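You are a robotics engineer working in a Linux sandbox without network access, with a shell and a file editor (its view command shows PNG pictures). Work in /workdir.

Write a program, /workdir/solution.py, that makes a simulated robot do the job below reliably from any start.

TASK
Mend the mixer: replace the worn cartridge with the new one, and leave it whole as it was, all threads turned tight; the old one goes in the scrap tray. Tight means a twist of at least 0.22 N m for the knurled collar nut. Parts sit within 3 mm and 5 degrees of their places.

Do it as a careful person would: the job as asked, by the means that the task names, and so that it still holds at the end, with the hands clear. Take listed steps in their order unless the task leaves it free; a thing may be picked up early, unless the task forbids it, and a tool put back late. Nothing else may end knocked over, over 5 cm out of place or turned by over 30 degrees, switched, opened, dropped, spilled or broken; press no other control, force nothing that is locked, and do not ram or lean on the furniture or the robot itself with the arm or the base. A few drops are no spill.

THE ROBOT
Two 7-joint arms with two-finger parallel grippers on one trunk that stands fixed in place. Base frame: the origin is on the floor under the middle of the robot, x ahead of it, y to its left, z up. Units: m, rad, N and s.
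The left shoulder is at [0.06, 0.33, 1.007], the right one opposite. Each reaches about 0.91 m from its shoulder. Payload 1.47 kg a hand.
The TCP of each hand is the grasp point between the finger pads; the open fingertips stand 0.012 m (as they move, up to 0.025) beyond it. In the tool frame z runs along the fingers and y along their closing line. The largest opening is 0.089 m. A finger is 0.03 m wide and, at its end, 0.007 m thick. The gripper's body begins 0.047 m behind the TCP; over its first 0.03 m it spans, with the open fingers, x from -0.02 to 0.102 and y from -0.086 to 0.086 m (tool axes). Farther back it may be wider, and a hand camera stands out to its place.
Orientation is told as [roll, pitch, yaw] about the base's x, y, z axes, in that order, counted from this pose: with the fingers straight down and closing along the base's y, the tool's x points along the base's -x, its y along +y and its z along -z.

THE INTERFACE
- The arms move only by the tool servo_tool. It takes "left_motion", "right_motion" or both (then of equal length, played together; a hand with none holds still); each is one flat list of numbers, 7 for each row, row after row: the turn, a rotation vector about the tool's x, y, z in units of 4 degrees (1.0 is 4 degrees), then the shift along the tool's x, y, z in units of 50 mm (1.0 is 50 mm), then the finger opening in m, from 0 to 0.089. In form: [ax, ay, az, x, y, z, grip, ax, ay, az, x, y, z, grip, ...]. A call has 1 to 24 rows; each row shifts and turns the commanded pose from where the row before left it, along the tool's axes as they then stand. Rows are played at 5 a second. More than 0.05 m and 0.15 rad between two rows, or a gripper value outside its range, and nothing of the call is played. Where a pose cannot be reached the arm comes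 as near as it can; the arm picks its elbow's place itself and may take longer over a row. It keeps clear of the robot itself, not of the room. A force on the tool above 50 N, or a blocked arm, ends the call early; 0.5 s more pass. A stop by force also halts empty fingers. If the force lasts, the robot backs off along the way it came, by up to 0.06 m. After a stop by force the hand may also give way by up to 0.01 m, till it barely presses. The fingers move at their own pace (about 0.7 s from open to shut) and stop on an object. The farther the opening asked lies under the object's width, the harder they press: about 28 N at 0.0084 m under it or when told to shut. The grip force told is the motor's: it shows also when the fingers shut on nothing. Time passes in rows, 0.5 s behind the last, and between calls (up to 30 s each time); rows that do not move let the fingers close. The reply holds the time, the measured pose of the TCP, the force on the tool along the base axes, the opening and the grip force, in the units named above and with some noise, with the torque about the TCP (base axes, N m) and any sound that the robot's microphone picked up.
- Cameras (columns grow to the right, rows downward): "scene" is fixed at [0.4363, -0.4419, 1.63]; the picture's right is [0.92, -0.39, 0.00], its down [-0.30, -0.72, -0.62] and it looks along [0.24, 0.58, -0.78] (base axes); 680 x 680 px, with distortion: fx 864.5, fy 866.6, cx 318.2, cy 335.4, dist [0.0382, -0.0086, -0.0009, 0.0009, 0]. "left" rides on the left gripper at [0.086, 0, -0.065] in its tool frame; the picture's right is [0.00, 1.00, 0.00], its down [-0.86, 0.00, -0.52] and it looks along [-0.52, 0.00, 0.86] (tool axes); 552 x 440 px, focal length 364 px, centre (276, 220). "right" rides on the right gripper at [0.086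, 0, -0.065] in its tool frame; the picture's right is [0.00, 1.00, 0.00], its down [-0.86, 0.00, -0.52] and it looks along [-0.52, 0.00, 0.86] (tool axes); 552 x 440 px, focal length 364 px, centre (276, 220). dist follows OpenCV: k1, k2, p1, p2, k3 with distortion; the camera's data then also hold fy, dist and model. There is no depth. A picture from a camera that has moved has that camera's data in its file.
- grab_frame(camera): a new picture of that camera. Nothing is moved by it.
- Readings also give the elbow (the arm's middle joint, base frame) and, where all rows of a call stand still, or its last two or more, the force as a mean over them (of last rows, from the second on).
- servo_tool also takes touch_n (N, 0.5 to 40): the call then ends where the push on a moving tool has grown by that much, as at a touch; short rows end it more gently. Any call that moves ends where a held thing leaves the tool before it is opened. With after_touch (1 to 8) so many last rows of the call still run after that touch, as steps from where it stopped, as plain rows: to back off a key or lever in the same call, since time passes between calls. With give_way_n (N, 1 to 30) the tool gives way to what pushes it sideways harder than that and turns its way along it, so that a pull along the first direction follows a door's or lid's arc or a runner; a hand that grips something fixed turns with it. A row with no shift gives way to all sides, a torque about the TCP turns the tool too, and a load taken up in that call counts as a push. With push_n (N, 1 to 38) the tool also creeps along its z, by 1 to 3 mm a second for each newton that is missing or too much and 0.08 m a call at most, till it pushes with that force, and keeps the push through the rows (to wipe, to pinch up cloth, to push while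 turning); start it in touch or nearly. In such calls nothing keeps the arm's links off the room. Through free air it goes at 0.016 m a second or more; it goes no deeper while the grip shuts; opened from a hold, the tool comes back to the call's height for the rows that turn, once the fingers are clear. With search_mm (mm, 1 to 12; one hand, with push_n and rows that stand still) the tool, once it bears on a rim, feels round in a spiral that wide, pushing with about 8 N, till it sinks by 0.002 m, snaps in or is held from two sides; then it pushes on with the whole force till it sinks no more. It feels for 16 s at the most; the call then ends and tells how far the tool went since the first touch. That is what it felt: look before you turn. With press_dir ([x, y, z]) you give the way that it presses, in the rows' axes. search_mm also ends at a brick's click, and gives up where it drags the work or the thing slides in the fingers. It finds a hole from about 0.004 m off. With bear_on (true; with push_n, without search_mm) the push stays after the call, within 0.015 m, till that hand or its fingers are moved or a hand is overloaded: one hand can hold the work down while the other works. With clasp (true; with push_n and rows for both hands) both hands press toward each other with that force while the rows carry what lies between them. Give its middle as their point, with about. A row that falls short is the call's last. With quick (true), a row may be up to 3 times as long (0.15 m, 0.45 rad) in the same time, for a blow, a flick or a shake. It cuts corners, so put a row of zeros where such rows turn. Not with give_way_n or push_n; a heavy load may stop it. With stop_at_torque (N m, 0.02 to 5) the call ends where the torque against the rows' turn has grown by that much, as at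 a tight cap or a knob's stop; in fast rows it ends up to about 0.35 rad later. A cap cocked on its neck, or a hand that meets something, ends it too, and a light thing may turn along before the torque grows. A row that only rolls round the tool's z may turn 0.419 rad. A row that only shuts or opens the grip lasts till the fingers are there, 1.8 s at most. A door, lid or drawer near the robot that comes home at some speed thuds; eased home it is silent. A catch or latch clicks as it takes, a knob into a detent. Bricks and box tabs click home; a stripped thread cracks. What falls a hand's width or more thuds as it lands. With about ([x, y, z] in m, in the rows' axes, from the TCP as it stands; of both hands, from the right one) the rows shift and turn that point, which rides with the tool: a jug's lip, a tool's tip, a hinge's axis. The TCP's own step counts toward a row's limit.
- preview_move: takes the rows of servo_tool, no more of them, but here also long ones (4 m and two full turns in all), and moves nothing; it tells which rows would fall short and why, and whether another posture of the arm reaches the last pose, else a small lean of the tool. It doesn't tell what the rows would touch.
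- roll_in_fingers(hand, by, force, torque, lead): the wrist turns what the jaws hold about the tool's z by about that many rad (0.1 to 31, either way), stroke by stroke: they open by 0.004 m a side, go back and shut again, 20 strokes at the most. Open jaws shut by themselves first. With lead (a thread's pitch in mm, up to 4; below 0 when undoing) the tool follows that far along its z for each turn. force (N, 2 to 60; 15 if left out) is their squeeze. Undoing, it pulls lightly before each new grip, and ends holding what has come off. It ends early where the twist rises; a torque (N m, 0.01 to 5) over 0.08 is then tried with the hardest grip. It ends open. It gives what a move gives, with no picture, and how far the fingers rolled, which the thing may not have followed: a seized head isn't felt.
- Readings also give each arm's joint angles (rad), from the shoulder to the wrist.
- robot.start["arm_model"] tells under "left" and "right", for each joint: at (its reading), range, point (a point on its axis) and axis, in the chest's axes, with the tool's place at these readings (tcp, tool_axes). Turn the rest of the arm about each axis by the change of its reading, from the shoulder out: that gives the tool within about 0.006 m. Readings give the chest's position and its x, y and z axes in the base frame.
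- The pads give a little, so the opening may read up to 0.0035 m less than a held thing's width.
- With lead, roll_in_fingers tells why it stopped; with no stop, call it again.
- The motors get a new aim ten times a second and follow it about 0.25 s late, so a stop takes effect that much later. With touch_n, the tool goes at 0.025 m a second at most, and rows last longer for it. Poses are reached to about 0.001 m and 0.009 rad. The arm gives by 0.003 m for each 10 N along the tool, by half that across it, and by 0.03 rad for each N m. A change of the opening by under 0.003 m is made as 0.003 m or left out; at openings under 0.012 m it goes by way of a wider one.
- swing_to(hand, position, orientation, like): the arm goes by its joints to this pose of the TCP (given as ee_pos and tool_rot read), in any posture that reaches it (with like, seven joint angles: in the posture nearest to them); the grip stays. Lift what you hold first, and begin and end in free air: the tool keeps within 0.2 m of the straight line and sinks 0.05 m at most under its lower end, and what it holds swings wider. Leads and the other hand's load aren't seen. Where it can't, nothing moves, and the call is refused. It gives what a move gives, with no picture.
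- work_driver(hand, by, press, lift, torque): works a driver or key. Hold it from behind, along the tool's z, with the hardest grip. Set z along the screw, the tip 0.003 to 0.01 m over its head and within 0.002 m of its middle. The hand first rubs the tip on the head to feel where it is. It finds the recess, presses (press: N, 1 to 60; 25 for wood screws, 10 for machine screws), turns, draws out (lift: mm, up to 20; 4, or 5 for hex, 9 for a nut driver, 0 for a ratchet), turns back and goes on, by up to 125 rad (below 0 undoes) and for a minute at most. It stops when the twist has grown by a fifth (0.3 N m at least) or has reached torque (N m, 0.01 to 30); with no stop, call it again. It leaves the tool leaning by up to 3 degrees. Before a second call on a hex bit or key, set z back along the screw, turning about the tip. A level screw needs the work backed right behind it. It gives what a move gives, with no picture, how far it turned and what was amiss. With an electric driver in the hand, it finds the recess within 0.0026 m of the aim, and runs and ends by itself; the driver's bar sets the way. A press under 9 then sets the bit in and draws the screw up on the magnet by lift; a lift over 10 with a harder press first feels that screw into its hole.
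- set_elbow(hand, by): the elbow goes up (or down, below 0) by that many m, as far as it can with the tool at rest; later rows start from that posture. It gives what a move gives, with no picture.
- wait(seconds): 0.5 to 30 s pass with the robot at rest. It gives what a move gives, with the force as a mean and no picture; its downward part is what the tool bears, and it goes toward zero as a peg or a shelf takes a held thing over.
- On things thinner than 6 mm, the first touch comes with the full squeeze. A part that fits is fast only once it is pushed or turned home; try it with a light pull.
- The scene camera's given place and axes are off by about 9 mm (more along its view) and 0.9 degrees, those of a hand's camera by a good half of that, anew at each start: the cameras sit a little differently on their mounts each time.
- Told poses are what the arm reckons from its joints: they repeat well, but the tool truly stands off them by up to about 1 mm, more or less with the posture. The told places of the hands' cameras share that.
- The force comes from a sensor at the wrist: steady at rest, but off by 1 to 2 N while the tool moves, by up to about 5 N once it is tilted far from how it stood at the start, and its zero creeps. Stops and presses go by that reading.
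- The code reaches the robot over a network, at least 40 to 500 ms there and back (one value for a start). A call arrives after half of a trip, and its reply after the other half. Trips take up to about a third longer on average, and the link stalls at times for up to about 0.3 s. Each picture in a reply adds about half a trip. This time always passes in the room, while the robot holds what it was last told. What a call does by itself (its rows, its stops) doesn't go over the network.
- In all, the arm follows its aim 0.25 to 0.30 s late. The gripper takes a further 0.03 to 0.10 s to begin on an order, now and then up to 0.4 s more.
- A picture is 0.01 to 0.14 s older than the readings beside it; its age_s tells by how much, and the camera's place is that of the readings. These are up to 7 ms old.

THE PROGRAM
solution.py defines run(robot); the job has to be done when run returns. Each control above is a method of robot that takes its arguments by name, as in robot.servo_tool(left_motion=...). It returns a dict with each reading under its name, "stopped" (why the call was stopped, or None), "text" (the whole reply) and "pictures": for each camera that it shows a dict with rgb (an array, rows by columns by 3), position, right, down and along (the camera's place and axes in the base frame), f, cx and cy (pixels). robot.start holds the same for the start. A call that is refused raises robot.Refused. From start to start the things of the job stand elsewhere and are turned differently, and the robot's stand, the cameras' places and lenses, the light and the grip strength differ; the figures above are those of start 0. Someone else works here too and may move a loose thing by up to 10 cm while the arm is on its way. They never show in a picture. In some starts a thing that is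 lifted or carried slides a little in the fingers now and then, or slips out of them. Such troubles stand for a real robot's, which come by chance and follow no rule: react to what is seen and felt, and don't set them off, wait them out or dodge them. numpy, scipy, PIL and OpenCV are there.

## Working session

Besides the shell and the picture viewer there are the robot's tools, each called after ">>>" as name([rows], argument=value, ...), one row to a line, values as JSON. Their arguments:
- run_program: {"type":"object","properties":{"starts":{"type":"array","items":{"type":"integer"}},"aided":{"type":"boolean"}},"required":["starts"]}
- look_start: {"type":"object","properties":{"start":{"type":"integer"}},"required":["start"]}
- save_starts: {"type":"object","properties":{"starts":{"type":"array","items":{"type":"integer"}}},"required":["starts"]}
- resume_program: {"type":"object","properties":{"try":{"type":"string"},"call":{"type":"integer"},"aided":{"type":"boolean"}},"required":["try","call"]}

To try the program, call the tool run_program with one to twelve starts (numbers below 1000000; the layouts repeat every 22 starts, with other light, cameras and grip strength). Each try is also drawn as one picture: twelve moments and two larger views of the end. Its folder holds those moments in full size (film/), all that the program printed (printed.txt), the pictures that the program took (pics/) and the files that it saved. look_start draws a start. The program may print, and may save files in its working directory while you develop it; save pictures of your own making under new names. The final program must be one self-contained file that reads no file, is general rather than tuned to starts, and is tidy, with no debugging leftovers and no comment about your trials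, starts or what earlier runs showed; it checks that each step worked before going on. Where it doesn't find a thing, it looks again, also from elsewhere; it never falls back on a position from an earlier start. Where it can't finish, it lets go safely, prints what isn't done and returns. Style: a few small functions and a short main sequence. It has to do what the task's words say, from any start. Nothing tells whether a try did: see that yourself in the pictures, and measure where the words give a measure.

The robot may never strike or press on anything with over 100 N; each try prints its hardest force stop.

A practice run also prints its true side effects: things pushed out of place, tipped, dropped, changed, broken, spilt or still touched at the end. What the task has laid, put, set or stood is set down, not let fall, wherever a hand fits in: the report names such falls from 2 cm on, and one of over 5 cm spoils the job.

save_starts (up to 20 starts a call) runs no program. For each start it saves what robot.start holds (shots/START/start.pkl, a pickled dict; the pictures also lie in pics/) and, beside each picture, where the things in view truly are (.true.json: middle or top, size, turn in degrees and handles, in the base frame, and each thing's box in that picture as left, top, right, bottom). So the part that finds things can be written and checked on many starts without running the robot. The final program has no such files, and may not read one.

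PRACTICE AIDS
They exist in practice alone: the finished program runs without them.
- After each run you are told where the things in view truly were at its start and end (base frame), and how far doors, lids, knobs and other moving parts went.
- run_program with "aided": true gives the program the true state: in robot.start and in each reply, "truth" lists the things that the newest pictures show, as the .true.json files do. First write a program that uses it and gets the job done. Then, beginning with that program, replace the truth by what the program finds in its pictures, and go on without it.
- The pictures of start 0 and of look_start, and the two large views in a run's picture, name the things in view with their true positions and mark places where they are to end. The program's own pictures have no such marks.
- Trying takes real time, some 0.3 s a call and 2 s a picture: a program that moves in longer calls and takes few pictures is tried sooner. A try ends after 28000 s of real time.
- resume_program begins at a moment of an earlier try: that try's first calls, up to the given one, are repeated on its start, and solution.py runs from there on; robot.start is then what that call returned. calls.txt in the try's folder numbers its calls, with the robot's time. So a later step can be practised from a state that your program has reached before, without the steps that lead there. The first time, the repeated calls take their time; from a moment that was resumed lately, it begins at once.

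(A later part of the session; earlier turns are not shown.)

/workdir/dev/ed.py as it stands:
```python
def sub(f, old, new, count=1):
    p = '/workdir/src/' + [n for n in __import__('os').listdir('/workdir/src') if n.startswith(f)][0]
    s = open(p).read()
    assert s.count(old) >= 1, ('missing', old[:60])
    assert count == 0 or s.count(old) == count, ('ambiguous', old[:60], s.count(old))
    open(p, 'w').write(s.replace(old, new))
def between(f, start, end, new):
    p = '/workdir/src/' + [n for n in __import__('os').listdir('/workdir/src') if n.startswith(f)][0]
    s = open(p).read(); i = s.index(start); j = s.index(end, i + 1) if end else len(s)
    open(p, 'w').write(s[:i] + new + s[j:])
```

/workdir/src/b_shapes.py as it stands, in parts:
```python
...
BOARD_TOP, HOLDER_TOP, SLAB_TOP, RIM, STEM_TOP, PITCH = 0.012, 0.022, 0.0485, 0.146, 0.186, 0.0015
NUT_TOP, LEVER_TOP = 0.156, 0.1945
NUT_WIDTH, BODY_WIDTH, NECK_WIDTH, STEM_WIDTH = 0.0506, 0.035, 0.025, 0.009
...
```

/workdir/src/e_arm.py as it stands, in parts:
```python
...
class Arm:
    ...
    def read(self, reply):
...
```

```bash
cd /workdir && cat src/d_scene* src/e_arm*
```

```text
# ---------------------------------------------------------------- what is known of the bench

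class Setback(Exception):
    """A step did not work out; it may be tried again."""


class Bench:
    """The mixer's frame and the poses of the loose things that are at rest, as they were last seen."""

    def __init__(self, free_above):
        self.free_above, self.tap, self.views = free_above, None, []
        self.places, self.hints, self.taken, self.untouched = {}, {}, [], {LEVER, NUT, WORN}

    def bodies(self, without=None):
        if self.tap is None:
            return []
        return [(MIXER, self.tap), (BOARD, self.tap)] + [(p.shape, T) for p, T in self.places.items() if p is not without]

    def blockers(self, without=None):
        return [body for body in self.bodies(without) if body[0] is not BOARD]

    def clearance(self, hands, balls, without=None):
        """How far a set of balls stays from everything, for each of many hand poses."""
        points = np.einsum('...ij,kj->...ki', hands[..., :3, :3], balls[:, :3]) + hands[..., None, :3, 3]
        if self.tap is None:
            return (points[..., 2] - self.free_above - balls[:, 3]).min(-1)
        return (distance(self.bodies(without) + [(TABLE, self.tap), (LEAFLET, self.tap)], points) - balls[:, 3]).min(-1)

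    def level(self, point):
        """The height of the surface under a point."""
        x, y, _ = apply(inverse(self.tap), point)
        floors = [(SLAB, self.tap), (BOARD[0], self.tap), (BOARD[1], self.tap)]
        floors += [(TRAY.shape[0], self.places[TRAY])] if TRAY in self.places else []
        tops = [T[2, 3] + solid.corners[:, 2].max() for solid, T in floors
                if solid.distance(np.r_[apply(inverse(T), point)[:2], solid.corners[:, 2].mean()]) < 0]
        return max(tops + [self.tap[2, 3]])

    def cruise_level(self):
        """A height above everything that may stand about."""
        return self.free_above if self.tap is None else self.tap[2, 3] + (0.07 if self.on_axis(NEW) else 0.1)

    def seat(self, part, spin=0.0, above=0.0):
        return self.tap @ pose(UP * (part.seat + above)) @ yawed(spin)

    def on_axis(self, part):
        """Whether the part sits somewhere on the mixer's column."""
        if part not in self.places or part.seat is None:
            return False
        x, y, z = apply(inverse(self.tap), self.places[part][:3, 3])
        return np.hypot(x, y) < 0.012 and z > 0.1

    def above_seat(self, part, T=None):
        return (self.places[part] if T is None else T)[2, 3] - self.tap[2, 3] - part.seat

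    def lose(self, part, point):
        self.places.pop(part, None)
        self.hints[part] = np.r_[point[:2], self.level(point) + 0.02]

    def guesses(self, part, view):
        """Poses of a part that might explain a picture, likely kinds first, in batches."""
        if part in self.places:
            yield [self.places[part]]
        coloured = [(pixel, 60 if part is TRAY else 24) for pixel in blobs(view.coloured(part.colour))] if part.colour else []
        anywhere = [((u, v), 70) for u in np.linspace(70, view.size[0] - 70, 4) for v in np.linspace(70, view.size[1] - 90, 3)]
        anywhere += [(view.project(apply(self.tap, [0, y, SLAB_TOP + 0.02])), 70) for y in (-0.06, 0.06)]
        for spots, rests in itertools.product([coloured] if part in (NEW, TRAY) else [coloured, anywhere], part.rests):
            found = []
            for (pixel, width), rest in itertools.product(spots, rests):
                T = self.lay(part, rest, view, pixel)
                if T is not None:
                    score, T = match(part.shape, T, view, width)
                    found.append((score, rest, view.project(apply(T, part.middle))))
            found.sort(key=lambda entry: -entry[0])
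            laid = [self.lay(part, rest, view, pixel) for _, rest, pixel in found[:8]]
            yield [T for T in laid if T is not None]
        if part.seat is not None:
            spin = bearing(self.places[part][:3, 0]) if part in self.places else 0
            yield [self.seat(part, angle, above) for above in (0.002, 0.008, 0.014, 0.024)
                   for angle in (circle(24) if part is LEVER else (spin, spin + np.pi / 4))]

    def lay(self, part, rest, view, pixel):
        """Lay a part down so that its middle shows at this pixel; None if that is off the table."""
        height = apply(rest, part.middle)[2]
        for level in self.tap[2, 3] + np.array([SLAB_TOP, HOLDER_TOP, BOARD_TOP + 0.004, BOARD_TOP, 0]):
            point = view.on_level(pixel, level + height)
            if self.level(point) > level - 0.002:
                break
        x, y, _ = apply(inverse(self.tap), point)
        return pose([*point[:2], level]) @ rest if -0.25 < x < 0.3 and abs(y) < 0.7 else None

    def refit(self, part, T, views, reach=8):
        """Fit a resting part's pose to the views. Gives the pose and its support in the worst view."""
        others = self.blockers(part)
        T = fit(part.shape, T, views, ([0.08, 0.08, 0.2], [0.01, 0.01, 0.002 * len(views)]), reach, others)
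        return T, min(agreement(part.shape, T, view, others) * self.colour_fits(part, T, view) for view in views)

    def colour_fits(self, part, T, view):
        _, pixels, _ = view.outline(part.shape, T, self.blockers(part))
        if len(pixels) == 0:
            return False
        columns, rows = (0.85 * pixels + 0.15 * pixels.mean(0)).astype(int).T
        inside = view.smooth[rows, columns].T
        if part.colour:
            return (part.colour(*inside) > 0.75).mean() > 0.2
        return max((colour(*inside) > 1).mean() for colour in (blue, gold)) < 0.45

    def candidates(self, part, view):
        """The poses that a single view supports, best first."""
        found = []
        for batch in self.guesses(part, view):
            found += [self.refit(part, T, [view]) for T in batch]
            if any(support > SURE for _, support in found):
                break
        best = []
        for T, support in sorted(found, key=lambda entry: -entry[1]):
            if support > LIKELY and all(np.abs(T - other)[:3, 2:].max() > 0.01 for other in best):
                best.append(T)
        return best[:4]


# ---------------------------------------------------------------- moving

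Hold = namedtuple('Hold', 'part pose width')


def posture(shoulder, hands):
    """For hand poses and an upright elbow: how well inside its limits the arm is (below 0: outside) and the wrist's roll."""
    z, flange = hands[..., :3, 2], hands[..., :3, 3] - 0.247 * hands[..., :3, 2]
    forearm = unit((flange - shoulder) * [1, 1, 0]) - 0.3 * UP
    for _ in range(4):
        offset = unit(forearm - z * (forearm * z).sum(-1, keepdims=True))
        wrist = flange - 0.076 * offset - shoulder
        span, level = np.linalg.norm(wrist, axis=-1), unit(wrist * [1, 1, 0])
        dip = np.arccos(np.clip((span ** 2 + 0.351 ** 2 - 0.298 ** 2) / (2 * span * 0.351), -1, 1)) + 0.22
        slope = (np.arcsin(wrist[..., 2] / span) - dip)[..., None]
        forearm = level * np.cos(slope) + UP * np.sin(slope)
    bend = np.arccos(np.clip((forearm * z).sum(-1), -1, 1))
    swivel = np.arccos(np.clip((unit(np.cross(forearm, z)) * np.cross(UP, level)).sum(-1), -1, 1))
    roll = np.arctan2(-(offset * hands[..., :3, 1]).sum(-1), (offset * hands[..., :3, 0]).sum(-1))
    pitch = slope[..., 0] + dip + np.arccos(np.clip((span ** 2 + 0.298 ** 2 - 0.351 ** 2) / (2 * span * 0.298), -1, 1))
    own_side = flange[..., 1] * np.sign(shoulder[1]) + abs(shoulder[1])
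    return np.min([(0.642 - span) * 10, (span - 0.24) * 10, 1.27 - pitch, bend - 0.3, 2.7 - bend, 2.0 - swivel, own_side * 10], axis=0), roll


def raised(hands, heights):
    hands = np.array(np.broadcast_to(hands, np.broadcast_shapes(np.shape(hands), np.shape(heights) + (4, 4))))
    hands[..., 2, 3] += heights
    return hands


def upper_hull(values):
    """The lowest concave curve over a row of values."""
    n = np.arange(len(values))
    i, j, k = np.meshgrid(n, n, n, indexing='ij')
    between = values[i] + (values[j] - values[i]) * (k - i) / np.maximum(j - i, 1)
    return np.where((i <= k) & (k <= j), between, -np.inf).max((0, 1))


def glide(start, goal, extra_turns=0, step=0.04, count=None):
    """Hand poses on the straight way from start to goal, both included."""
    z0, z1 = start[:3, 2], goal[:3, 2]
    swing = unit(np.cross(z0, z1)) * np.arccos(np.clip(z0 @ z1, -1, 1))
    roll = bearing((turn(swing) @ start[:3, :3]).T @ goal[:3, 0]) + 2 * np.pi * extra_turns
    way = goal[:3, 3] - start[:3, 3]
    count = count or int(np.ceil(max(np.linalg.norm(way) / step, (np.linalg.norm(swing) + abs(roll)) / 0.13, 1)))
    return np.array([pose(start[:3, 3] + s * way, turn(s * swing) @ start[:3, :3] @ turn(UP * s * roll))
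                     for s in np.linspace(0, 1, count + 1)])


class Arm:
    """One arm with its camera: readings, moves that keep clear of the bench, and what the hand holds."""

    def __init__(self, robot, side, bench):
        self.robot, self.side, self.bench = robot, side, bench
        self.sign = 1 if side == 'left' else -1
        self.shoulder = np.array(robot.start['chest position']) + robot.start['arm_model'][side]['point'][0]
        self.home = pose(self.shoulder + [0.52, 0.2 * self.sign, 0.07], hand_axes(0))
        self.grip, self.hold, self.mount, self.heard = WIDE_OPEN, None, np.zeros(6), ''
        self.read(robot.start)

    def read(self, reply):
        def value(name):
            return np.array(reply[f'{self.side}_{name}'], float)
        self.T = pose(value('ee_pos'), Rotation.from_euler('xyz', value('tool_rot')).as_matrix() @ np.diag([-1.0, 1, -1]))
        self.gap = float(value('finger_gap'))
        self.heard += str(reply.get('heard', ''))
        self.force = value('mean force' if f'{self.side}_mean force' in reply else 'ft_force')
        self.joints = value('joint angles')
        self.roll = -self.sign * self.joints[6]

    def order(self, control, **arguments):
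        """Call one of the robot's controls, and notice if a held thing has gone. True if the call was stopped."""
        try:
            reply = getattr(self.robot, control)(**arguments)
        except self.robot.Refused as refusal:
            raise Setback(f'the robot refused a move ({refusal})') from refusal
        self.read(reply)
        if self.hold and self.gap < self.hold.width - 0.005:
            (part, held, _), self.hold = self.hold, None
            self.bench.lose(part, apply(self.T @ held, part.middle))
            self.move(raised(self.T, 0.02), step=0.01, touch_n=5)
            raise Setback(f'the {part.name} slipped out of the fingers')
        return bool(reply['stopped'])

    def play(self, steps, **options):
        """Play steps of (turn, shift) in the tool's axes. True if something stopped them."""
        rows = np.c_[np.array(steps, float) / np.repeat([np.radians(4), 0.05], 3), np.full(len(steps), self.grip)]
        return any(self.order('servo_tool', **{f'{self.side}_motion': rows[first:first + 24].ravel().tolist()}, **options)
                   for first in range(0, len(rows), 24))

    def follow(self, hands, **options):
        steps = [inverse(a) @ b for a, b in zip(hands, hands[1:])]
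        return self.play([np.r_[rotvec(step[:3, :3]), step[:3, 3]] for step in steps], **options)

    def move(self, goal, step=0.03, **options):
        return self.follow(glide(self.T, goal, step=step), **options)

    def settle(self, goal):
        for _ in range(3):
            off = inverse(self.T) @ goal
            if np.linalg.norm(off[:3, 3]) < 0.0005 and np.linalg.norm(rotvec(off[:3, :3])) < 0.01:
                break
            self.move(goal)

    def spin(self, angle, step=0.4, advance=0.0, **options):
        """Roll about the tool's own z, advancing along it."""
        count = int(np.ceil(abs(angle) / step))
        return self.play([np.array([0, 0, angle, 0, 0, advance]) / count] * count, **options)

    def rest(self, rows=3, **options):
        return self.play(np.zeros((rows, 6)), **options)

    def jaws(self, opening):
        self.grip = float(min(opening, WIDE_OPEN))
        self.rest(1)

    def look(self):
        self.rest(1)
        picture = self.robot.grab_frame(camera=self.side)['pictures'][self.side]
        return View(picture, self.mount, [(fingers(self.gap), self.T)])

    def balls(self, gap=None):
        balls = hand_balls(self.gap if gap is None else gap)
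        if self.hold:
            corners = apply(self.hold.pose, self.hold.part.corners[::2])
            balls = np.r_[balls, np.c_[corners, np.zeros(len(corners))]]
        return balls

    def room(self, hands, gap=None, without=None):
        return self.bench.clearance(hands, self.balls(gap), without)

    def ease(self, hands):
        """How well inside the arm's limits these hand poses lie; below 0 they are out of reach."""
        margin, roll = posture(self.shoulder, hands)
        return np.minimum(margin, (2.7 - np.abs(roll)).clip(0.01))

    def arch(self, start, goal, roll):
        """A way from start to goal that rises just enough to clear everything, and the wrist's roll at its end."""
        rolls = np.unwrap(posture(self.shoulder, glide(start, goal))[1])
        end = roll + wrap(rolls[0] - roll) + rolls[-1] - rolls[0]
        turns = -round(end / (2 * np.pi))
        line, balls = glide(start, goal, turns), self.balls()
        line = glide(start, goal, turns, count=max(len(line), int(np.linalg.norm(goal[:3, 3] - start[:3, 3]) / 0.02), 3))
        lifts = np.arange(0, 0.3, 0.0125)
        lowest = (line[:, 2, :3] @ balls[:, :3].T - balls[:, 3]).min(1) + line[:, 2, 3]
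        clear = (self.room(raised(line, lifts[:, None])) > 0.02) & (lowest + lifts[:, None] > self.bench.cruise_level())
        line = raised(line, upper_hull(lifts[clear.argmax(0)]))
        hands = np.concatenate([glide(start, line[0], step=0.02), line[1:-1], glide(line[-1], goal, step=0.02)])
        return hands, end + 2 * np.pi * turns

    def route(self, goal):
        """Hand poses from here to goal that are in reach and clear, or None."""
        here = self.T
        between = pose(self.shoulder + [0.54, -0.08 * self.sign, 0.03], hand_axes(0))
        room, reach = min(self.room(np.array([here, goal])).min() - 0.002, 0.012), min(posture(self.shoulder, here)[0] - 0.05, -0.02)
        for stops in ([], [here @ pose(-0.08 * UP)], [pose(here[:3, 3], goal[:3, :3])], [pose(goal[:3, 3], here[:3, :3])],
                      [between], [here @ pose(-0.1 * UP), between, goal @ pose(-0.08 * UP)]):
            hands, roll = [here], self.roll
            for stop in stops + [goal]:
                leg, roll = self.arch(hands[-1], stop, roll)
                hands += list(leg[1:])
            if posture(self.shoulder, np.array(hands))[0].min() > reach and self.room(np.array(hands)).min() > room:
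                return hands
        return None

    def travel(self, goal):
        hands = self.route(goal)
        if hands is None:
            raise Setback('there is no clear way for the arm')
        kept = hands[:1]
        for hand, following in zip(hands[1:], hands[2:] + [None]):
            skip = None if following is None else inverse(kept[-1]) @ following
            if skip is None or np.linalg.norm(skip[:3, 3]) > 0.041 or np.linalg.norm(rotvec(skip[:3, :3])) > 0.14:
                kept += list(glide(kept[-1], hand, step=0.045)[1:])
        stopped = self.follow(kept)
        off = inverse(self.T) @ goal
        if stopped or np.linalg.norm(off[:3, 3]) > 0.015 or np.linalg.norm(rotvec(off[:3, :3])) > 0.1:
            self.unfold()
            raise Setback('the arm did not arrive')
        if abs(self.joints[2]) > 0.7:
            self.order('set_elbow', hand=self.side, by=0.2)

    def unfold(self):
        """Rise clear of the bench and swing to the waiting pose, with the elbow upright."""
        self.move(raised(self.T, max(self.home[2, 3] - self.T[2, 3], 0)))
        self.order('swing_to', hand=self.side, position=self.home[:3, 3].tolist(), orientation=[0, 0, np.pi],
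                   like=[-0.35, 0.3, 0, 1.3, 0, 1.55, -0.35])

    def withdraw(self):
        if self.route(self.home) is None:
            self.unfold()
        else:
            self.travel(self.home)

    def look_at(self, target, far, unlike=None):
        """Take a picture of a point from about far away; with unlike, from another side than that view."""
        options = [(heading, lean, far * more) for heading in circle(18) for lean in (-0.5, -0.2, 0.1, 0.35, 0.6, 0.85) for more in (1, 1.3, 1.7)]
        hands = np.array([pose(target, hand_axes(h, lean)) @ pose(-CAMERA_AT - CAMERA_ALONG * d) for h, lean, d in options])
        eyes = hands[:, :3, 3] + hands[:, :3, :3] @ CAMERA_AT
        _, leans, fars = np.array(options).T
        cost = 0.15 * np.abs(posture(self.shoulder, hands)[1] - self.roll) + np.abs(leans - 0.15) + 2 * np.log(fars / far)
        if unlike is not None:
            cost += 6 * (0.6 - np.linalg.norm(unit(eyes - target) - unit(unlike.eye - target), axis=1)).clip(0)
        sight = target + np.linspace(0.15, 1, 30)[:, None, None] * (eyes - target)
        if self.bench.tap is not None and np.linalg.norm(target[:2] - self.bench.tap[:2, 3]) > 0.03:
            cost += 1.5 * (distance(self.bench.blockers()[:1], sight).min(0) < 0.02)
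        usable = (self.ease(hands) > 0.02) & (self.room(hands, WIDE_OPEN) > 0.035)
        for i in [i for i in np.argsort(cost) if usable[i]][:8]:
            if self.route(hands[i]) is not None:
                self.travel(hands[i])
                if self.hold is None and self.grip < WIDE_OPEN:
                    self.jaws(WIDE_OPEN)
                return self.look()
        raise Setback('there is no place to look from')
```

```bash
cd /workdir && cat src/f_skills*
```

```text
# ---------------------------------------------------------------- finding things

WHOLE = (MIXER[:2] + MIXER[3:4] + BOARD[:1]
         + [barrel(0.0253, NUT.seat, NUT.seat + 0.0195, rims=LOW_RIM), barrel(0.024, LEVER.seat, LEVER.seat + 0.032, rims=NO_RIM),
            barrel(0.024, LEVER.seat + 0.032, LEVER.seat + 0.0355, 0.0212, TOP_RIM)])


def spot_mixer(views):
    """The mixer's rough frame from two views, by its granite slab and its outline, or None."""
    found = []
    for pixels in itertools.product(*(blobs(view.speckled(), 2) for view in views)):
        slab, miss = meeting_point(views, pixels)
        if miss < 0.03:
            guesses = [pose(slab - UP * depth) @ yawed(angle) for angle in circle(90) for depth in (-0.02, 0, 0.02, 0.045)]
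            for view in views:
                _, T = max((match(WHOLE, T, view, 50) for T in guesses), key=lambda entry: entry[0])
                for reach in (16, 8):
                    T = fit(WHOLE, T, [view], ([0.02, 0.02, 0.05], 0.02), reach)
                found.append((agreement(WHOLE, T, view), pose(T[:3, 3]) @ yawed(bearing(T[:3, 0]))))
    support, T = max(found, key=lambda entry: entry[0], default=(0, None))
    return T if support > SEEN else None


def survey(arm):
    """Find the mixer, learn how the arm's camera is mounted, and measure where the mixer stands."""
    bench, views = arm.bench, []
    for ahead, aside in [(0.6, -0.2), (0.6, 0.05), (0.55, -0.45), (0.4, -0.2), (0.7, -0.2)]:
        views.append(arm.look_at(arm.shoulder + [ahead, aside, -0.2], 0.42))
        views.append(arm.look_at(arm.shoulder + [ahead, aside, -0.2], 0.42, unlike=views[-1]))
        bench.tap = spot_mixer(views[-2:])
        if bench.tap is not None:
            break
    else:
        raise Setback('the mixer is nowhere to be seen')
    bench.places = {part: bench.seat(part) for part in (LEVER, NUT)}
    nut, out = apply(bench.tap, UP * (NUT.seat + 0.012)), bearing(bench.tap[:3, 3] - arm.shoulder)
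    for heading, lean in [(-2.3, -0.55), (-0.9, 0.35), (0.9, 0.35)]:
        arm.travel(pose(nut, hand_axes(out + heading, lean)) @ pose(-CAMERA_AT - CAMERA_ALONG * 0.25))
        views.append(arm.look())
    for heading in (2.36, 0.79, -0.79, -2.36):
        arm.travel(pose(nut + UP * 0.1, hand_axes(out + heading)))
        views.append(arm.look())
    arm.mount = calibrate(views)
    T = bench.tap
    for reach in (30, 16, 8):
        T = fit(WHOLE, T, views[-9:], ([1e-4, 1e-4, 0.05], 0.02), reach)
    T = fit(WHOLE[4:] + [SLAB], T, views[-4:], ([1e-4, 1e-4, 0.01], [0.002, 0.002, 1e-4]), 4)
    if np.median([agreement(WHOLE, T, view) for view in views[-9:]]) < SEEN:
        bench.tap = None
        raise Setback('the mixer could not be measured')
    bench.tap = T
    bench.places = {LEVER: bench.refit(LEVER, bench.seat(LEVER), views[-7:], 4)[0], NUT: bench.seat(NUT), WORN: bench.seat(WORN)}
    for part in (NEW, TRAY):
        sightings = [bench.refit(part, T, [view]) for view in views[-9:-4] for T in bench.candidates(part, view)[:1]]
        if sightings:
            bench.places[part] = max(sightings, key=lambda entry: entry[1])[0]
    bench.views = views


def sweep(bench, part):
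    """Points to look at for a part: where it was last, then ever farther round it."""
    last = apply(bench.places[part], part.middle) if part in bench.places else bench.hints.get(part, apply(bench.tap, [-0.05, 0.2, 0.03]))
    points = [apply(bench.tap, [x, y, 0.03]) for x in (-0.1, 0.07) for y in np.arange(-0.4, 0.6, 0.16)]
    return [last, last] + sorted(points, key=lambda point: np.linalg.norm(point - last))


def locate(arm, part):
    """Find a part in two pictures from different sides, searching the bench if need be. Gives those views."""
    bench, first = arm.bench, None
    for point in sweep(bench, part):
        try:
            first = arm.look_at(point, 0.27, unlike=first)
            guesses = bench.candidates(part, first)
            while guesses:
                second = arm.look_at(apply(guesses[0], part.middle), 0.22, unlike=first)
                guesses += bench.candidates(part, second) if bench.refit(part, guesses[0], [first, second])[1] < SURE else []
                T, support = max((bench.refit(part, T, [first, second]) for T in guesses), key=lambda entry: entry[1])
                if support > SEEN:
                    bench.places[part] = T
                    return [first, second]
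                break
        except Setback:
            if arm.hold:
                raise
    bench.lose(part, sweep(bench, part)[0])
    raise Setback(f'the {part.name} is nowhere to be seen')


def find(arm, part):
    """Locate a part, unless it still sits on the mixer untouched."""
    if part in arm.bench.untouched:
        arm.bench.untouched.remove(part)
        return ()
    return locate(arm, part)


def inspect(arm):
    """See how the held part sits in the fingers now. Gives its pose in the base frame."""
    part, held, width = arm.hold
    if width == STEM_WIDTH:  # held by its stem, a cartridge is hidden by the fingers
        return arm.T @ held
    view, others, R = arm.look(), arm.bench.blockers(), arm.T[:3, :3]
    down, pivot = unit(-UP + R[:, 1] * R[2, 1]), arm.T @ pose(UP * (tip_reach(width) - 0.008))
    spread = ([0.01, 0.15, 0.01] if part is not LEVER else [0.05, 0.15, 0.1], [0.004, 0.001, 0.004], R)
    best, support = arm.T @ held, 0.0
    for swings in ([0], [-0.2, 0.2], [-0.4, 0.4, -0.7, 0.7]):
        for swing, slide in itertools.product(swings, np.arange(0, 0.016, 0.003)):
            guess = pose(down * slide) @ pivot @ pose(R=turn(Y * swing)) @ inverse(pivot) @ arm.T @ held
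            T = fit(part.shape, guess, [view], spread, 10, others)
            score = agreement(part.shape, T, view, others) - slide - 0.05 * abs(swing)
            if score > support:
                best, support = T, score
        if support > SURE:
            break
    if support > LIKELY:
        arm.hold = Hold(part, inverse(arm.T) @ best, width)
    return arm.T @ arm.hold.pose


# ---------------------------------------------------------------- taking and putting

def placings(arm, hold, goals):
    """Hand poses that bring a part held like this to the goal poses, and their costs."""
    part, held, width = hold
    hands = np.array(goals) @ inverse(held)
    cost = np.full(len(hands), np.inf)
    ease = np.minimum(arm.ease(hands), arm.ease(raised(hands, 0.055)))
    fine = ease > 0
    if fine.any():
        tips, room = (arm.bench.clearance(hands[fine], balls, part) for balls in np.split(hand_balls(width + 0.016), [TIPS]))
        lean = np.arccos(np.clip(-hands[fine, 2, 2], -1, 1))
        cost[fine] = np.where((room > 0.006) & (tips > 0.0005), 0.5 * lean + 30 * (0.025 - room).clip(0) + 2 * (0.25 - ease[fine]).clip(0), np.inf)
    return hands, cost


def back_off(hand, level):
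    """The pose back along the fingers from which a grasp is approached."""
    rise = level - apply(hand, UP * tip_reach(0))[2]
    return hand @ pose(-UP * np.clip(rise / max(-hand[2, 2], 0.3), 0.06, 0.11))


def choose_grasps(arm, part, T, goals, most=5):
    """The grasps, best first, with which the arm can take a part that lies at T and bring it to a goal."""
    bench = arm.bench
    grasps = [g for g in part.grasps if (T @ g.pose)[2, 2] < -0.35 and abs((T @ g.pose)[2, 1]) < 0.5]
    hands = np.array([T @ grasp.pose for grasp in grasps]).reshape(-1, 4, 4)
    befores = np.array([back_off(hand, bench.cruise_level()) for hand in hands]).reshape(-1, 4, 4)
    ease = np.min([arm.ease(poses) for poses in (hands, befores, raised(hands, 0.045))], axis=0)
    costs = ([grasp.cost for grasp in grasps] + np.arccos(np.clip(-hands[:, 2, 2], -1, 1)) + 2 * np.abs(hands[:, 2, 1])
             + 2 * (0.25 - ease).clip(0) + 0.03 * np.abs(posture(arm.shoulder, hands)[1] - arm.roll))
    ranked = []
    for i in [i for i in np.argsort(costs) if ease[i] > 0]:
        if len(ranked) >= most and costs[i] > ranked[most - 1][0] - 0.3:
            break
        grasp = grasps[i]
        balls = np.r_[hand_balls(grasp.width + 0.02), hand_balls(grasp.width)[:TIPS]]
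        room = bench.clearance(glide(befores[i], hands[i], count=5), balls, without=part).min()
        if room > 0.001:
            cost = costs[i] + 30 * max(0.012 - room, 0) + placings(arm, Hold(part, inverse(grasp.pose), grasp.width), goals)[1].min()
            if np.isfinite(cost):
                ranked = sorted(ranked + [(cost, grasp)], key=lambda entry: entry[0])
    return [grasp for _, grasp in ranked[:most]]


def close_on(arm, width):
    """Shut the fingers on a thing and let the hand give way to it. Gives the shift that this took."""
    arm.rest()
    unloaded, before = arm.force, arm.T[:3, 3]
    arm.jaws(0)
    if not width - 0.004 < arm.gap < width + 0.005:
        found = arm.gap
        arm.jaws(width + 0.02)
        raise Setback(f'the fingers closed to {found * 1000:.0f} mm instead of {width * 1000:.0f} mm')
    for _ in range(3):
        arm.rest()
        push = arm.T[:3, 1] * ((arm.force - unloaded) @ arm.T[:3, 1])
        if np.linalg.norm(push) < 2:
            break
        arm.move(pose(push * 0.00022) @ arm.T)
    return arm.T[:3, 3] - before


def take(arm, part, goals, views=()):
    """Pick a part up from where it was last seen, in a way that suits one of the goal poses."""
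    bench = arm.bench
    for grasp in choose_grasps(arm, part, bench.places[part], goals):
        before = back_off(bench.places[part] @ grasp.pose, bench.cruise_level())
        if arm.route(before) is not None:
            break
    else:
        raise Setback(f'the {part.name} cannot be taken as it lies')
    arm.travel(before)
    T = bench.places[part]
    if views:
        T, support = bench.refit(part, T, [*views, arm.look()], 6)
        if support < LIKELY:
            raise Setback(f'the {part.name} is no longer where it was')
    arm.jaws(grasp.width + 0.02)
    hand = T @ grasp.pose
    arm.move(hand @ pose(-UP * 0.05))
    if arm.move(hand, step=0.005, touch_n=4) and np.linalg.norm(arm.T[:3, 3] - hand[:3, 3]) > 0.005:
        arm.move(before)
        raise Setback(f'the fingers met something on their way to the {part.name}')
    arm.settle(pose(arm.T[:3, 2] * ((arm.T[:3, 3] - hand[:3, 3]) @ arm.T[:3, 2])) @ hand)
    try:
        close_on(arm, grasp.width)
    except Setback:
        arm.move(before)
        raise
    rise = part.clear_at + bench.tap[2, 3] - T[2, 3] if bench.on_axis(part) else 0
    held = inverse(arm.T) @ T
    del bench.places[part]
    arm.hold = Hold(part, pose(-Y * apply(held, apply(grasp.pose, UP * 0.015))[1]) @ held, grasp.width)
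    lift(arm, max(rise, 0.02))


def lift(arm, rise):
    """Lift what the hand holds. A short first tug undoes a snap fit, but cannot carry the mixer off."""
    start, part, unloaded = arm.T, arm.hold.part, arm.force[2]
    arm.move(raised(start, 0.005), step=0.001)
    arm.rest()
    if arm.force[2] > unloaded - 6 and any(not arm.move(raised(start, rise), step=0.004, touch_n=pull) for pull in (7, 11)):
        return
    arm.move(start, step=0.002, touch_n=25)
    release(arm)
    raise Setback(f'the {part.name} does not lift off')


def release(arm):
    """Open the fingers and draw the hand back along them."""
    part, held, width = arm.hold
    arm.hold = None
    arm.bench.places[part] = arm.T @ held
    arm.jaws(width + 0.016)
    top = (apply(held, part.corners)[:, 2]).min()
    arm.move(arm.T @ pose(-UP * np.clip(tip_reach(width) - top + 0.012, 0.03, 0.065)), step=0.015)


def hover(arm, goals, above):
    """Carry the held part to just over the best of the goal poses, and set it straight there. Gives that goal."""
    inspect(arm)
    hands, costs = placings(arm, arm.hold, goals)
    costs += 0.05 * np.abs(posture(arm.shoulder, hands)[1] - arm.roll)
    for i in [i for i in np.argsort(costs) if np.isfinite(costs[i])][:6]:
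        if arm.route(raised(hands[i], above + 0.012)) is not None:
            break
    else:
        raise Setback(f'the {arm.hold.part.name} cannot be brought to its place as it is held')
    arm.travel(raised(hands[i], above + 0.012))
    over = raised(goals[i], above)
    for _ in range(3):
        T = inspect(arm)
        arm.move(over @ inverse(arm.hold.pose), step=0.01)
        arm.settle(over @ inverse(arm.hold.pose))
        if np.linalg.norm((T - over)[:2, 3]) < 0.003 and tilt(inverse(T) @ over) < 0.06:
            break
    return goals[i]


def set_down(arm, goals):
    """Put the held part down gently at one of the goal poses."""
    part = arm.hold.part
    goal = hover(arm, goals, 0.03)
    over = arm.T
    touched = arm.move(raised(over, -0.042), step=0.003, touch_n=2.5)
    if not touched or (inspect(arm) - goal)[2, 3] > 0.015:
        arm.move(over)
        arm.bench.taken.append(goal[:3, 3])
        raise Setback(f'the {part.name} does not come to rest there')
    release(arm)


def parking(arm, part, rests):
    """Poses in which a part may wait on a free piece of the table, beside the board."""
    bench = arm.bench
    spots = apply(bench.tap, [[x, y * arm.sign, 0] for y in (0.36, 0.41, 0.46) for x in (-0.06, -0.01, 0.04)])
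    others = [(p.shape, T) for p, T in bench.places.items() if p is not part] + [(NUT.shape, pose(spot)) for spot in bench.taken]
    room = distance(others, spots + UP * 0.01).clip(0, 0.09)
    reach = posture(arm.shoulder, np.array([pose(spot + UP * 0.06, hand_axes(0)) for spot in spots]))[0].clip(None, 0.15)
    spot = spots[np.argmax(room + 0.3 * reach - 0.0003 * np.arange(len(spots)))]
    return [pose(spot) @ yawed(angle) @ rest[0] for rest in rests for angle in circle(24)]


def fetch(arm, part, goals, views):
    """Pick up a part that was just located. If it lies awkwardly for the goals, lay it down another way first."""
    bench = arm.bench
    if not choose_grasps(arm, part, bench.places[part], goals, most=1):
        stops = [T for T in parking(arm, part, part.rests)[::2] if choose_grasps(arm, part, T, goals, most=1)]
        take(arm, part, stops or parking(arm, part, part.rests), views)
        set_down(arm, stops or parking(arm, part, part.rests))
        views = locate(arm, part)
    take(arm, part, goals, views)


def seats(bench, part):
    """The poses on the mixer at which the fingers can let a part go."""
    return [bench.seat(part, spin, part.let_go_at) for spin in part.spins]


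def insert(arm):
    """Lower the held part onto the mixer's axis till it is in, feeling for the way if it meets a rim, and let go."""
    bench, part = arm.bench, arm.hold.part
    above = part.clear_at - part.seat - part.let_go_at
    hover(arm, seats(bench, part), above)
    arm.move(raised(arm.T, -above - part.let_go_at - 0.004), step=0.003, touch_n=4)
    for limit in (part.let_go_at + 0.0035, part.in_at):
        if bench.above_seat(part, inspect(arm)) < limit:
            return release(arm)
        arm.rest(push_n=8, search_mm=5, press_dir=(-arm.T[2, :3]).tolist())
    if bench.above_seat(part, inspect(arm)) < part.in_at:
        return release(arm)
    lift(arm, above)
    raise Setback(f'the {part.name} does not go in')
```

```bash
cd /workdir && cat src/g_job*; cat dev/d2.py
```

```text
# ---------------------------------------------------------------- the job

STROKE, PULL = 5.0, 0.005
FINAL_TORQUE, PROOF_TORQUE = 0.42, 0.3


def over_axis(arm, z, roll):
    """The upright hand pose on the mixer's axis, at a height over the table and with this roll of the wrist."""
    return pose(apply(arm.bench.tap, UP * z), hand_axes(bearing(arm.bench.tap[:3, 3] - arm.shoulder) - roll))


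def reach_round(arm, tips, width, roll):
    """Bring the open fingers down round the mixer's column, so that shut their tips are at the height tips."""
    hand = over_axis(arm, tips + tip_reach(width), roll)
    arm.travel(over_axis(arm, STEM_TOP + 0.048, roll))
    arm.jaws(width + 0.016)
    arm.settle(pose([*hand[:2, 3], arm.T[2, 3]], hand[:3, :3]))
    if arm.move(hand, step=0.005, touch_n=4) and arm.T[2, 3] > hand[2, 3] + 0.004:
        leave_column(arm)
        raise Setback('the fingers met something on the mixer')


def leave_column(arm):
    arm.move(raised(arm.T, arm.bench.tap[2, 3] + LEVER_TOP + 0.045 - arm.T[2, 3]), step=0.02)


def grip_nut(arm, above, roll):
    """Turn the open hand to this roll and take hold of the nut anew. The grip also shows where the axis is."""
    arm.jaws(NUT_WIDTH + 0.014)
    hand = over_axis(arm, NUT.seat + above + 0.003 + tip_reach(NUT_WIDTH), roll)
    if abs(roll - posture(arm.shoulder, arm.T)[1]) > 0.1:
        arm.spin(roll - posture(arm.shoulder, arm.T)[1])
    arm.settle(hand)
    close_on(arm, NUT_WIDTH)
    across = arm.T[:3, 1] * [1, 1, 0]
    arm.bench.tap = pose(0.5 * across * ((arm.T - hand)[:3, 3] @ across)) @ arm.bench.tap


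def unscrew(arm):
    """Turn the nut off its thread; the hand ends up holding it clear of the stem."""
    bench = arm.bench
    above = float(np.clip(bench.above_seat(NUT), 0, 0.007))
    reach_round(arm, NUT.seat + above + 0.003, NUT_WIDTH, STROKE / 2 - np.pi / 2)
    grip_nut(arm, above, STROKE / 2 - np.pi / 2)
    for _ in range(12):
        grip_nut(arm, above, STROKE / 2)
        arm.spin(-STROKE, advance=-PITCH * STROKE / (2 * np.pi))
        above = min(above + PITCH * STROKE / (2 * np.pi), 0.008)
        bench.places[NUT] = bench.seat(NUT, above=above)
        if above > 0.005 and comes_off(arm):
            arm.hold = Hold(NUT, inverse(arm.T) @ raised(bench.places.pop(NUT), PULL), NUT_WIDTH)
            return lift(arm, NUT.clear_at - NUT.seat - above - PULL)
    arm.jaws(NUT_WIDTH + 0.014)
    leave_column(arm)
    raise Setback('the collar nut does not come off')


def comes_off(arm):
    """Try the gripped thing with a light pull."""
    arm.rest()
    start, before = arm.T, arm.force[2]
    held_back = arm.move(raised(start, PULL), step=0.001, touch_n=4)
    if not held_back:
        arm.rest()
    return not held_back and arm.T[2, 3] - start[2, 3] > PULL / 2 and arm.force[2] > before - 3 and arm.force[2] > -8


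def screw_on(arm):
    """Run the nut down its thread and tighten it."""
    bench = arm.bench
    left_over = bench.above_seat(NUT)
    reach_round(arm, NUT.seat + 0.004, NUT_WIDTH, -STROKE / 2 + np.pi / 2)
    grip_nut(arm, 0.001, -STROKE / 2 + np.pi / 2)
    for _ in range(14):
        grip_nut(arm, 0.001, -STROKE / 2)
        pace = 0.25 if left_over > 0.004 else 0.1
        stopped = arm.spin(STROKE, step=pace, push_n=4, stop_at_torque=0.17)
        left_over = min(left_over, 0.0065) - PITCH * STROKE / (2 * np.pi)
        if stopped and tighten(arm):
            break
    else:
        stopped = False
    arm.jaws(NUT_WIDTH + 0.014)
    leave_column(arm)
    bench.places[NUT] = bench.seat(NUT)
    if not stopped:
        raise Setback('the collar nut does not get tight')


def tighten(arm):
    """Turn the nut on slowly to the final torque. True if it then holds the proof torque in a fresh grip."""
    for angle, torque in [(0.48, FINAL_TORQUE), (0.2, PROOF_TORQUE)]:
        grip_nut(arm, 0.001, min(posture(arm.shoulder, arm.T)[1], STROKE / 2 - 0.5))
        stopped = arm.spin(angle, step=0.02, stop_at_torque=torque)
    return stopped


def key_in(arm):
    """Turn the cartridge in the bore till its pins drop into their holes, then set its stem square to the mixer."""
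    bench = arm.bench
    reach_round(arm, NEW.seat + 0.046, NECK_WIDTH, -2.0)
    close_on(arm, NECK_WIDTH)
    stopped = arm.spin(4.0, step=0.06, push_n=4, stop_at_torque=0.12)
    arm.jaws(0.04)
    square = [roll for roll in bearing(bench.tap[:3, 3] - arm.shoulder) - bearing(bench.tap[:3, 0]) + np.arange(-4, 5) * np.pi / 2]
    roll = min(square, key=lambda roll: abs(roll - np.clip(arm.roll, -1.5, 1.5)))
    hand = over_axis(arm, NEW.seat + 0.06 + tip_reach(0), roll)
    arm.move(raised(arm.T, hand[2, 3] - arm.T[2, 3]))
    arm.spin(roll - posture(arm.shoulder, arm.T)[1] + 1e-3)
    arm.settle(hand)
    try:
        if not stopped:
            raise Setback('the pins of the new cartridge find no holes')
        close_on(arm, STEM_WIDTH)
        arm.jaws(0.03)
    finally:
        leave_column(arm)
    bench.places[NEW] = bench.seat(NEW)


def touch_top(arm, expected, gap):
    """Set the fingertips, this far apart, down on the mixer's column. Gives how much higher than expected they meet it."""
    roll = np.clip(posture(arm.shoulder, arm.T)[1], -2.5, 2.5)
    if np.linalg.norm((arm.T - arm.bench.tap)[:2, 3]) > 0.004 or tilt(arm.T) < np.pi - 0.05:
        arm.travel(over_axis(arm, LEVER_TOP + 0.06, roll))
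    over = over_axis(arm, expected + tip_reach(gap) + 0.016, roll)
    arm.move(over, step=0.015)
    arm.jaws(gap)
    arm.settle(over)
    arm.move(raised(over, -0.028), step=0.002, touch_n=3)
    return arm.T[2, 3] - over[2, 3] + 0.016


def gauge_height(arm):
    """Correct the mixer's height, and the camera's with it, by a touch on the lever."""
    bench = arm.bench
    error = touch_top(arm, LEVER_TOP, 0.016)
    leave_column(arm)
    if abs(error) > 0.008:
        raise Setback('the lever is not where it was seen')
    bench.tap, bench.places = raised(bench.tap, error), {part: raised(T, error) for part, T in bench.places.items()}
    arm.mount[4:] -= error * CAMERA_ALONG[::2]
    for view in bench.views:
        view.remount(arm.mount)


def press_home(arm):
    """Press on the lever's hub from above till it snaps onto the stem."""
    touch_top(arm, LEVER_TOP, 0.016)
    for push in (25, 36):
        if not lever_is_fast(arm):
            arm.rest(10, push_n=push)
    leave_column(arm)
    if not lever_is_fast(arm):
        raise Setback('the lever does not snap home')


def sits_too_high(arm, expected, gap, margin):
    higher = touch_top(arm, expected, gap)
    leave_column(arm)
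    if higher < -0.004:
        raise Setback('a part is missing on the mixer')
    return higher > margin


def lever_is_fast(arm):
    return arm.heard.rfind('snap') > arm.heard.rfind('pop')


def take_off(left, part):
    """Take the lever or the nut off the mixer and park it."""
    bench = left.bench
    if left.hold is None:
        views = find(left, part)
        if not bench.on_axis(part):
            return
        if part is NUT and bench.above_seat(NUT) < NUT.in_at:
            unscrew(left)
        else:
            take(left, part, parking(left, part, part.rests[:1]), views)
    set_down(left, parking(left, part, part.rests[:1]))


def calibrate_right(left, right):
    """Learn how the right camera is mounted, from views of the mixer that overlap with the known ones."""
    tap = left.bench.tap
    left.withdraw()
    views = [right.look_at(apply(tap, [0, -0.05, 0.05]), 0.3)]
    for y, far in (-0.1, 0.2), (0, 0.25):
        views.append(right.look_at(apply(tap, [0.03, y, 0.05]), far, unlike=views[-1]))
    right.mount = calibrate(views, left.bench.views)


def in_tray(bench):
    x, y, z = apply(inverse(bench.places[TRAY]) @ bench.places[WORN], WORN.middle)
    return max(abs(x), abs(y)) < 0.04 and z < 0.046


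def tray_places(bench):
    return [pose(apply(bench.places[TRAY], UP * 0.004)) @ yawed(angle) @ rest[0] for rest in WORN.rests[:2] for angle in circle(24)]


def scrap_worn(right):
    """Draw the worn cartridge out and put it into the tray."""
    bench = right.bench
    if right.hold is None:
        locate(right, TRAY)
        views = find(right, WORN)
        if in_tray(bench):
            return
        fetch(right, WORN, tray_places(bench), views)
    hover(right, tray_places(bench), 0.05)
    bench.places[TRAY], support = bench.refit(TRAY, bench.places[TRAY], [right.look()])
    if support < LIKELY:
        locate(right, TRAY)
    set_down(right, tray_places(bench))
    views = locate(right, WORN)
    if not in_tray(bench) or max(bench.refit(TRAY, bench.places[TRAY], [view])[1] for view in views) < LIKELY:
        raise Setback('the worn cartridge is not in the tray')


def is_on(bench, part):
    """Whether the part was last seen sitting straight on the mixer."""
    T = inverse(bench.tap) @ bench.places[part]
    is_straight = tilt(T) < 0.08 and (part is not LEVER or abs(bearing(T[:3, 0])) < 0.06)
    return bench.on_axis(part) and bench.above_seat(part) < part.in_at and is_straight


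def put_on(left, part):
    """Fetch a part and set it on the mixer, unless it is there already."""
    if left.hold is None:
        views = locate(left, part)
        if is_on(left.bench, part):
            return
        fetch(left, part, seats(left.bench, part), views)
    insert(left)


def fit_new(left):
    put_on(left, NEW)
    key_in(left)
    if sits_too_high(left, STEM_TOP, 0.0, 0.002):
        raise Setback('the new cartridge does not sit down')


def fit_nut(left):
    put_on(left, NUT)
    screw_on(left)
    if sits_too_high(left, NUT_TOP, 0.031, 0.003):
        unscrew(left)
        raise Setback('the collar nut jammed before it was down')


def fit_lever(left):
    put_on(left, LEVER)
    press_home(left)
    locate(left, LEVER)
    if not is_on(left.bench, LEVER):
        raise Setback('the lever does not sit as it did')


def attempt(step, *arguments):
    for tries_left in range(7, -1, -1):
        try:
            return step(*arguments)
        except Setback as setback:
            print(f'{setback}; {"trying again" if tries_left else "giving up"}')
            if not tries_left:
                raise


def stand_clear(arm):
    """Set down whatever the hand still holds, and draw the arm back."""
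    with contextlib.suppress(Setback):
        if arm.hold:
            set_down(arm, parking(arm, arm.hold.part, arm.hold.part.rests))
    with contextlib.suppress(Setback):
        if arm.hold:
            arm.move(raised(arm.T, -0.3), step=0.005, touch_n=3)
            release(arm)
    with contextlib.suppress(Setback):
        arm.withdraw()


def run(robot):
    bench = Bench(free_above=robot.start['chest position'][2])
    left, right = Arm(robot, 'left', bench), Arm(robot, 'right', bench)
    steps = [('bringing the right arm up', right.unfold), ('bringing the left arm up', left.unfold),
             ('finding the mixer', survey, left), ('gauging its height', gauge_height, left),
             ('taking the lever off', take_off, left, LEVER),
             ('unscrewing the collar nut', take_off, left, NUT),
             ('looking with the right hand', calibrate_right, left, right),
             ('scrapping the worn cartridge', scrap_worn, right),
             ('drawing the right arm back', right.withdraw),
             ('fitting the new cartridge', fit_new, left),
             ('tightening the collar nut', fit_nut, left),
             ('refitting the lever', fit_lever, left)]
    try:
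        while steps:
            attempt(*steps[0][1:])
            del steps[0]
    except Setback:
        print('not done:', ', '.join(step[0] for step in steps))
    stand_clear(left)
    stand_clear(right)
import sys,os,pickle,time,glob
for f in sorted(glob.glob('/workdir/src/[a-g]_*.py')): exec(compile(open(f).read(),os.path.basename(f),'exec'))
np.set_printoptions(precision=4, suppress=True, linewidth=200)
PARTS={p.name:p for p in (LEVER,NUT,NEW,WORN,TRAY)}
KEY={'lever': 'tap lever', 'collar nut': 'knurled collar nut', 'new cartridge': 'new cartridge', 'worn cartridge': 'worn cartridge', 'scrap tray': 'scrap tray'}
def shots(run):
    d=sorted(glob.glob(f'/workdir/runs/*{run}'))[-1]
    return pickle.load(open(d+'/shots.pkl','rb'))[1]
def view_of(s,mount=None):
    return View(s,s['mount'] if mount is None else mount,[(fingers(s['gap']),pose(s['tcp'],s['R']))])
def bench_of(s):
    b=Bench(1.007); b.tap=s['tap']; b.places={PARTS[k]:v for k,v in s['places'].items()}; return b
def tr(s,part):
    return ([t for t in s['truth'] if t['name']==KEY[part.name]]+[None])[0]
def draw(view, items, centre=None, half=90, size=400, text=''):
    if centre is None: c=view.size/2; half=view.size[0]/2
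    else: c = view.project(np.asarray(centre)) if len(centre)==3 else centre
    zoom=size/2/half
    A = np.array([[zoom, 0, zoom * (half - c[0])], [0, zoom, zoom * (half - c[1])]])
    im = cv2.warpAffine(view.rgb, A, (size,) * 2, flags=cv2.INTER_CUBIC if zoom>1 else cv2.INTER_AREA)
    for model, T in items:
        _, px, n = view.outline(model, T)
        for p in px @ A[:, :2].T + A[:, 2]:
            x,y=int(round(p[0])), int(round(p[1]))
            if 0<=x<size and 0<=y<size: im[y,x]=(0,255,0)
            if zoom>1.5: cv2.circle(im, (x,y), 1, (0, 255, 0), -1)
    cv2.putText(im,text,(3,14),0,0.45,(255,255,0),1)
    return im
def save(ims,cols=4,path='/tmp/o.png'):
    ims=list(ims); ims+= [np.zeros_like(ims[0])]*(-len(ims)%cols)
    cv2.imwrite(path,np.vstack([np.hstack(ims[i:i+cols]) for i in range(0,len(ims),cols)])[:,:,::-1])
class FakeRobot:
    def __init__(s):
        s.start=pickle.load(open(sorted(glob.glob('/workdir/shots/*/start.pkl'))[0],'rb'))
def arm_of(s,bench=None):
    a=Arm(FakeRobot(),s['side'],bench or bench_of(s)); a.T=pose(s['tcp'],s['R']); a.gap=s['gap']; a.mount=s['mount']; a.roll=float(posture(a.shoulder,a.T)[1])
    if s['hold']: a.hold=Hold(PARTS[s['hold'][0]],*s['hold'][1:])
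    return a
def fk(q,side='left',_st=[]):
    if not _st: _st.append(FakeRobot().start)
    st=_st[0]; m=st['arm_model'][side]; T=np.eye(4)
    for a,p,ax,at in zip(q,m['point'],m['axis'],m['at']):
        T=T@pose(p,turn(np.array(ax)*(a-at)))@pose(-np.array(p))
    return pose(st['chest position'])@T@pose(m['tcp'],np.array(m['tool_axes']).T)
```

```bash
cd /workdir && python3 - <<'E'
exec(open('dev/ed.py').read())
sub('b','NUT_TOP, LEVER_TOP = 0.156, 0.1945','NUT_TOP, LEVER_TOP = 0.158, 0.194')
E
dev/build
```

```text
1508 solution.py
```

>>> run_program(starts=[54,55,56,57,58,59], aided=true)

```text
start 54: the program ran to its end; ended at 740 s after 442 calls; force stops 0; side effects: none; picture: runs/027_start54/film.png
truly, at the start (base frame, m): new cartridge middle [0.672, 0.337, 0.789], turned -8.0 degrees; knurled collar nut middle [0.68, 0.17, 0.884], turned -90.0 degrees; tap lever middle [0.644, 0.17, 0.921], turned -90.0 degrees; scrap tray inside top [0.755, -0.062, 0.756], turned -90.0 degrees
truly, at the end (base frame, m): new cartridge middle [0.68, 0.17, 0.889], turned -90.0 degrees; knurled collar nut middle [0.681, 0.17, 0.885], turned 172.0 degrees; tap lever middle [0.589, 0.58, 0.757], turned 100.0 degrees
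the lever slipped out of the fingers; trying again
the lever cannot be taken as it lies; trying again
the lever cannot be taken as it lies; trying again
the lever cannot be taken as it lies; trying again
the lever cannot be taken as it lies; trying again
the lever cannot be taken as it lies; trying again
the lever cannot be taken as it lies; trying again
the lever cannot be taken as it lies; giving up
not done: refitting the lever

start 55: the program ran to its end; ended at 693 s after 417 calls; force stops 0; side effects: none; picture: runs/027_start55/film.png
truly, at the start (base frame, m): new cartridge middle [0.569, 0.224, 0.777], turned 163.0 degrees; knurled collar nut middle [0.68, 0.07, 0.884], turned -90.0 degrees; tap lever middle [0.644, 0.07, 0.921], turned -90.0 degrees; scrap tray inside top [0.755, -0.162, 0.756], turned -90.0 degrees
truly, at the end (base frame, m): knurled collar nut middle [0.68, 0.07, 0.885], turned 174.0 degrees; tap lever middle [0.644, 0.07, 0.921], turned -90.0 degrees; worn cartridge middle [0.756, -0.161, 0.793], turned -105.0 degrees; scrap tray inside top [0.755, -0.162, 0.756], turned -90.0 degrees

start 56: the program ran to its end; ended at 754 s after 439 calls; force stops 0; side effects: none; picture: runs/027_start56/film.png
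truly, at the start (base frame, m): new cartridge middle [0.729, 0.241, 0.789], turned 138.0 degrees; knurled collar nut middle [0.68, 0.07, 0.884], turned -90.0 degrees; tap lever middle [0.644, 0.07, 0.921], turned -90.0 degrees; scrap tray inside top [0.755, -0.162, 0.756], turned -90.0 degrees; mixer tap middle [0.68, 0.026, 0.819], turned -90.0 degrees
truly, at the end (base frame, m): knurled collar nut middle [0.68, 0.07, 0.885], turned 132.0 degrees; tap lever middle [0.644, 0.071, 0.921], turned -91.0 degrees; worn cartridge middle [0.761, -0.162, 0.793], turned -90.0 degrees; scrap tray inside top [0.755, -0.162, 0.756], turned -90.0 degrees
truly, parts that move: laser bracket slides from 0 (shut) to 160 (open) mm: -0 at the start, -0 to -0 on the way, -0 at the end

start 57: the program ran to its end; ended at 820 s after 445 calls; force stops 0; side effects: none; picture: runs/027_start57/film.png
truly, at the start (base frame, m): new cartridge middle [0.578, 0.287, 0.777], turned -109.0 degrees; knurled collar nut middle [0.68, 0.07, 0.884], turned -90.0 degrees; tap lever middle [0.644, 0.07, 0.921], turned -90.0 degrees; scrap tray inside top [0.755, -0.162, 0.756], turned -90.0 degrees
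truly, at the end (base frame, m): knurled collar nut middle [0.68, 0.07, 0.885], turned 173.0 degrees; tap lever middle [0.644, 0.07, 0.921], turned -90.0 degrees; worn cartridge middle [0.756, -0.164, 0.793], turned -104.0 degrees; scrap tray inside top [0.755, -0.162, 0.756], turned -90.0 degrees

start 58: the program ran to its end; ended at 695 s after 407 calls; force stops 0; side effects: none; picture: runs/027_start58/film.png
truly, at the start (base frame, m): new cartridge middle [0.643, 0.214, 0.789], turned 135.0 degrees; knurled collar nut middle [0.68, 0.07, 0.884], turned -90.0 degrees; tap lever middle [0.644, 0.07, 0.921], turned -90.0 degrees; scrap tray inside top [0.755, -0.162, 0.756], turned -90.0 degrees
truly, at the end (base frame, m): knurled collar nut middle [0.68, 0.07, 0.885], turned -53.0 degrees; tap lever middle [0.644, 0.07, 0.921], turned -90.0 degrees; worn cartridge middle [0.759, -0.164, 0.793], turned -90.0 degrees; scrap tray inside top [0.755, -0.162, 0.756], turned -90.0 degrees
the lever slipped out of the fingers; trying again

start 59: the program ran to its end; ended at 731 s after 418 calls; force stops 0; side effects: none; picture: runs/027_start59/film.png
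truly, at the start (base frame, m): new cartridge middle [0.578, 0.28, 0.777], turned -140.0 degrees; knurled collar nut middle [0.68, 0.17, 0.884], turned -90.0 degrees; tap lever middle [0.644, 0.17, 0.921], turned -90.0 degrees; scrap tray inside top [0.755, -0.062, 0.756], turned -90.0 degrees; mixer tap middle [0.68, 0.126, 0.819], turned -90.0 degrees
truly, at the end (base frame, m): knurled collar nut middle [0.68, 0.17, 0.885], turned 173.0 degrees; tap lever middle [0.645, 0.17, 0.921], turned -90.0 degrees; worn cartridge middle [0.755, -0.064, 0.793], turned -30.0 degrees; scrap tray inside top [0.755, -0.062, 0.756], turned -90.0 degrees
the collar nut is no longer where it was; trying again
```

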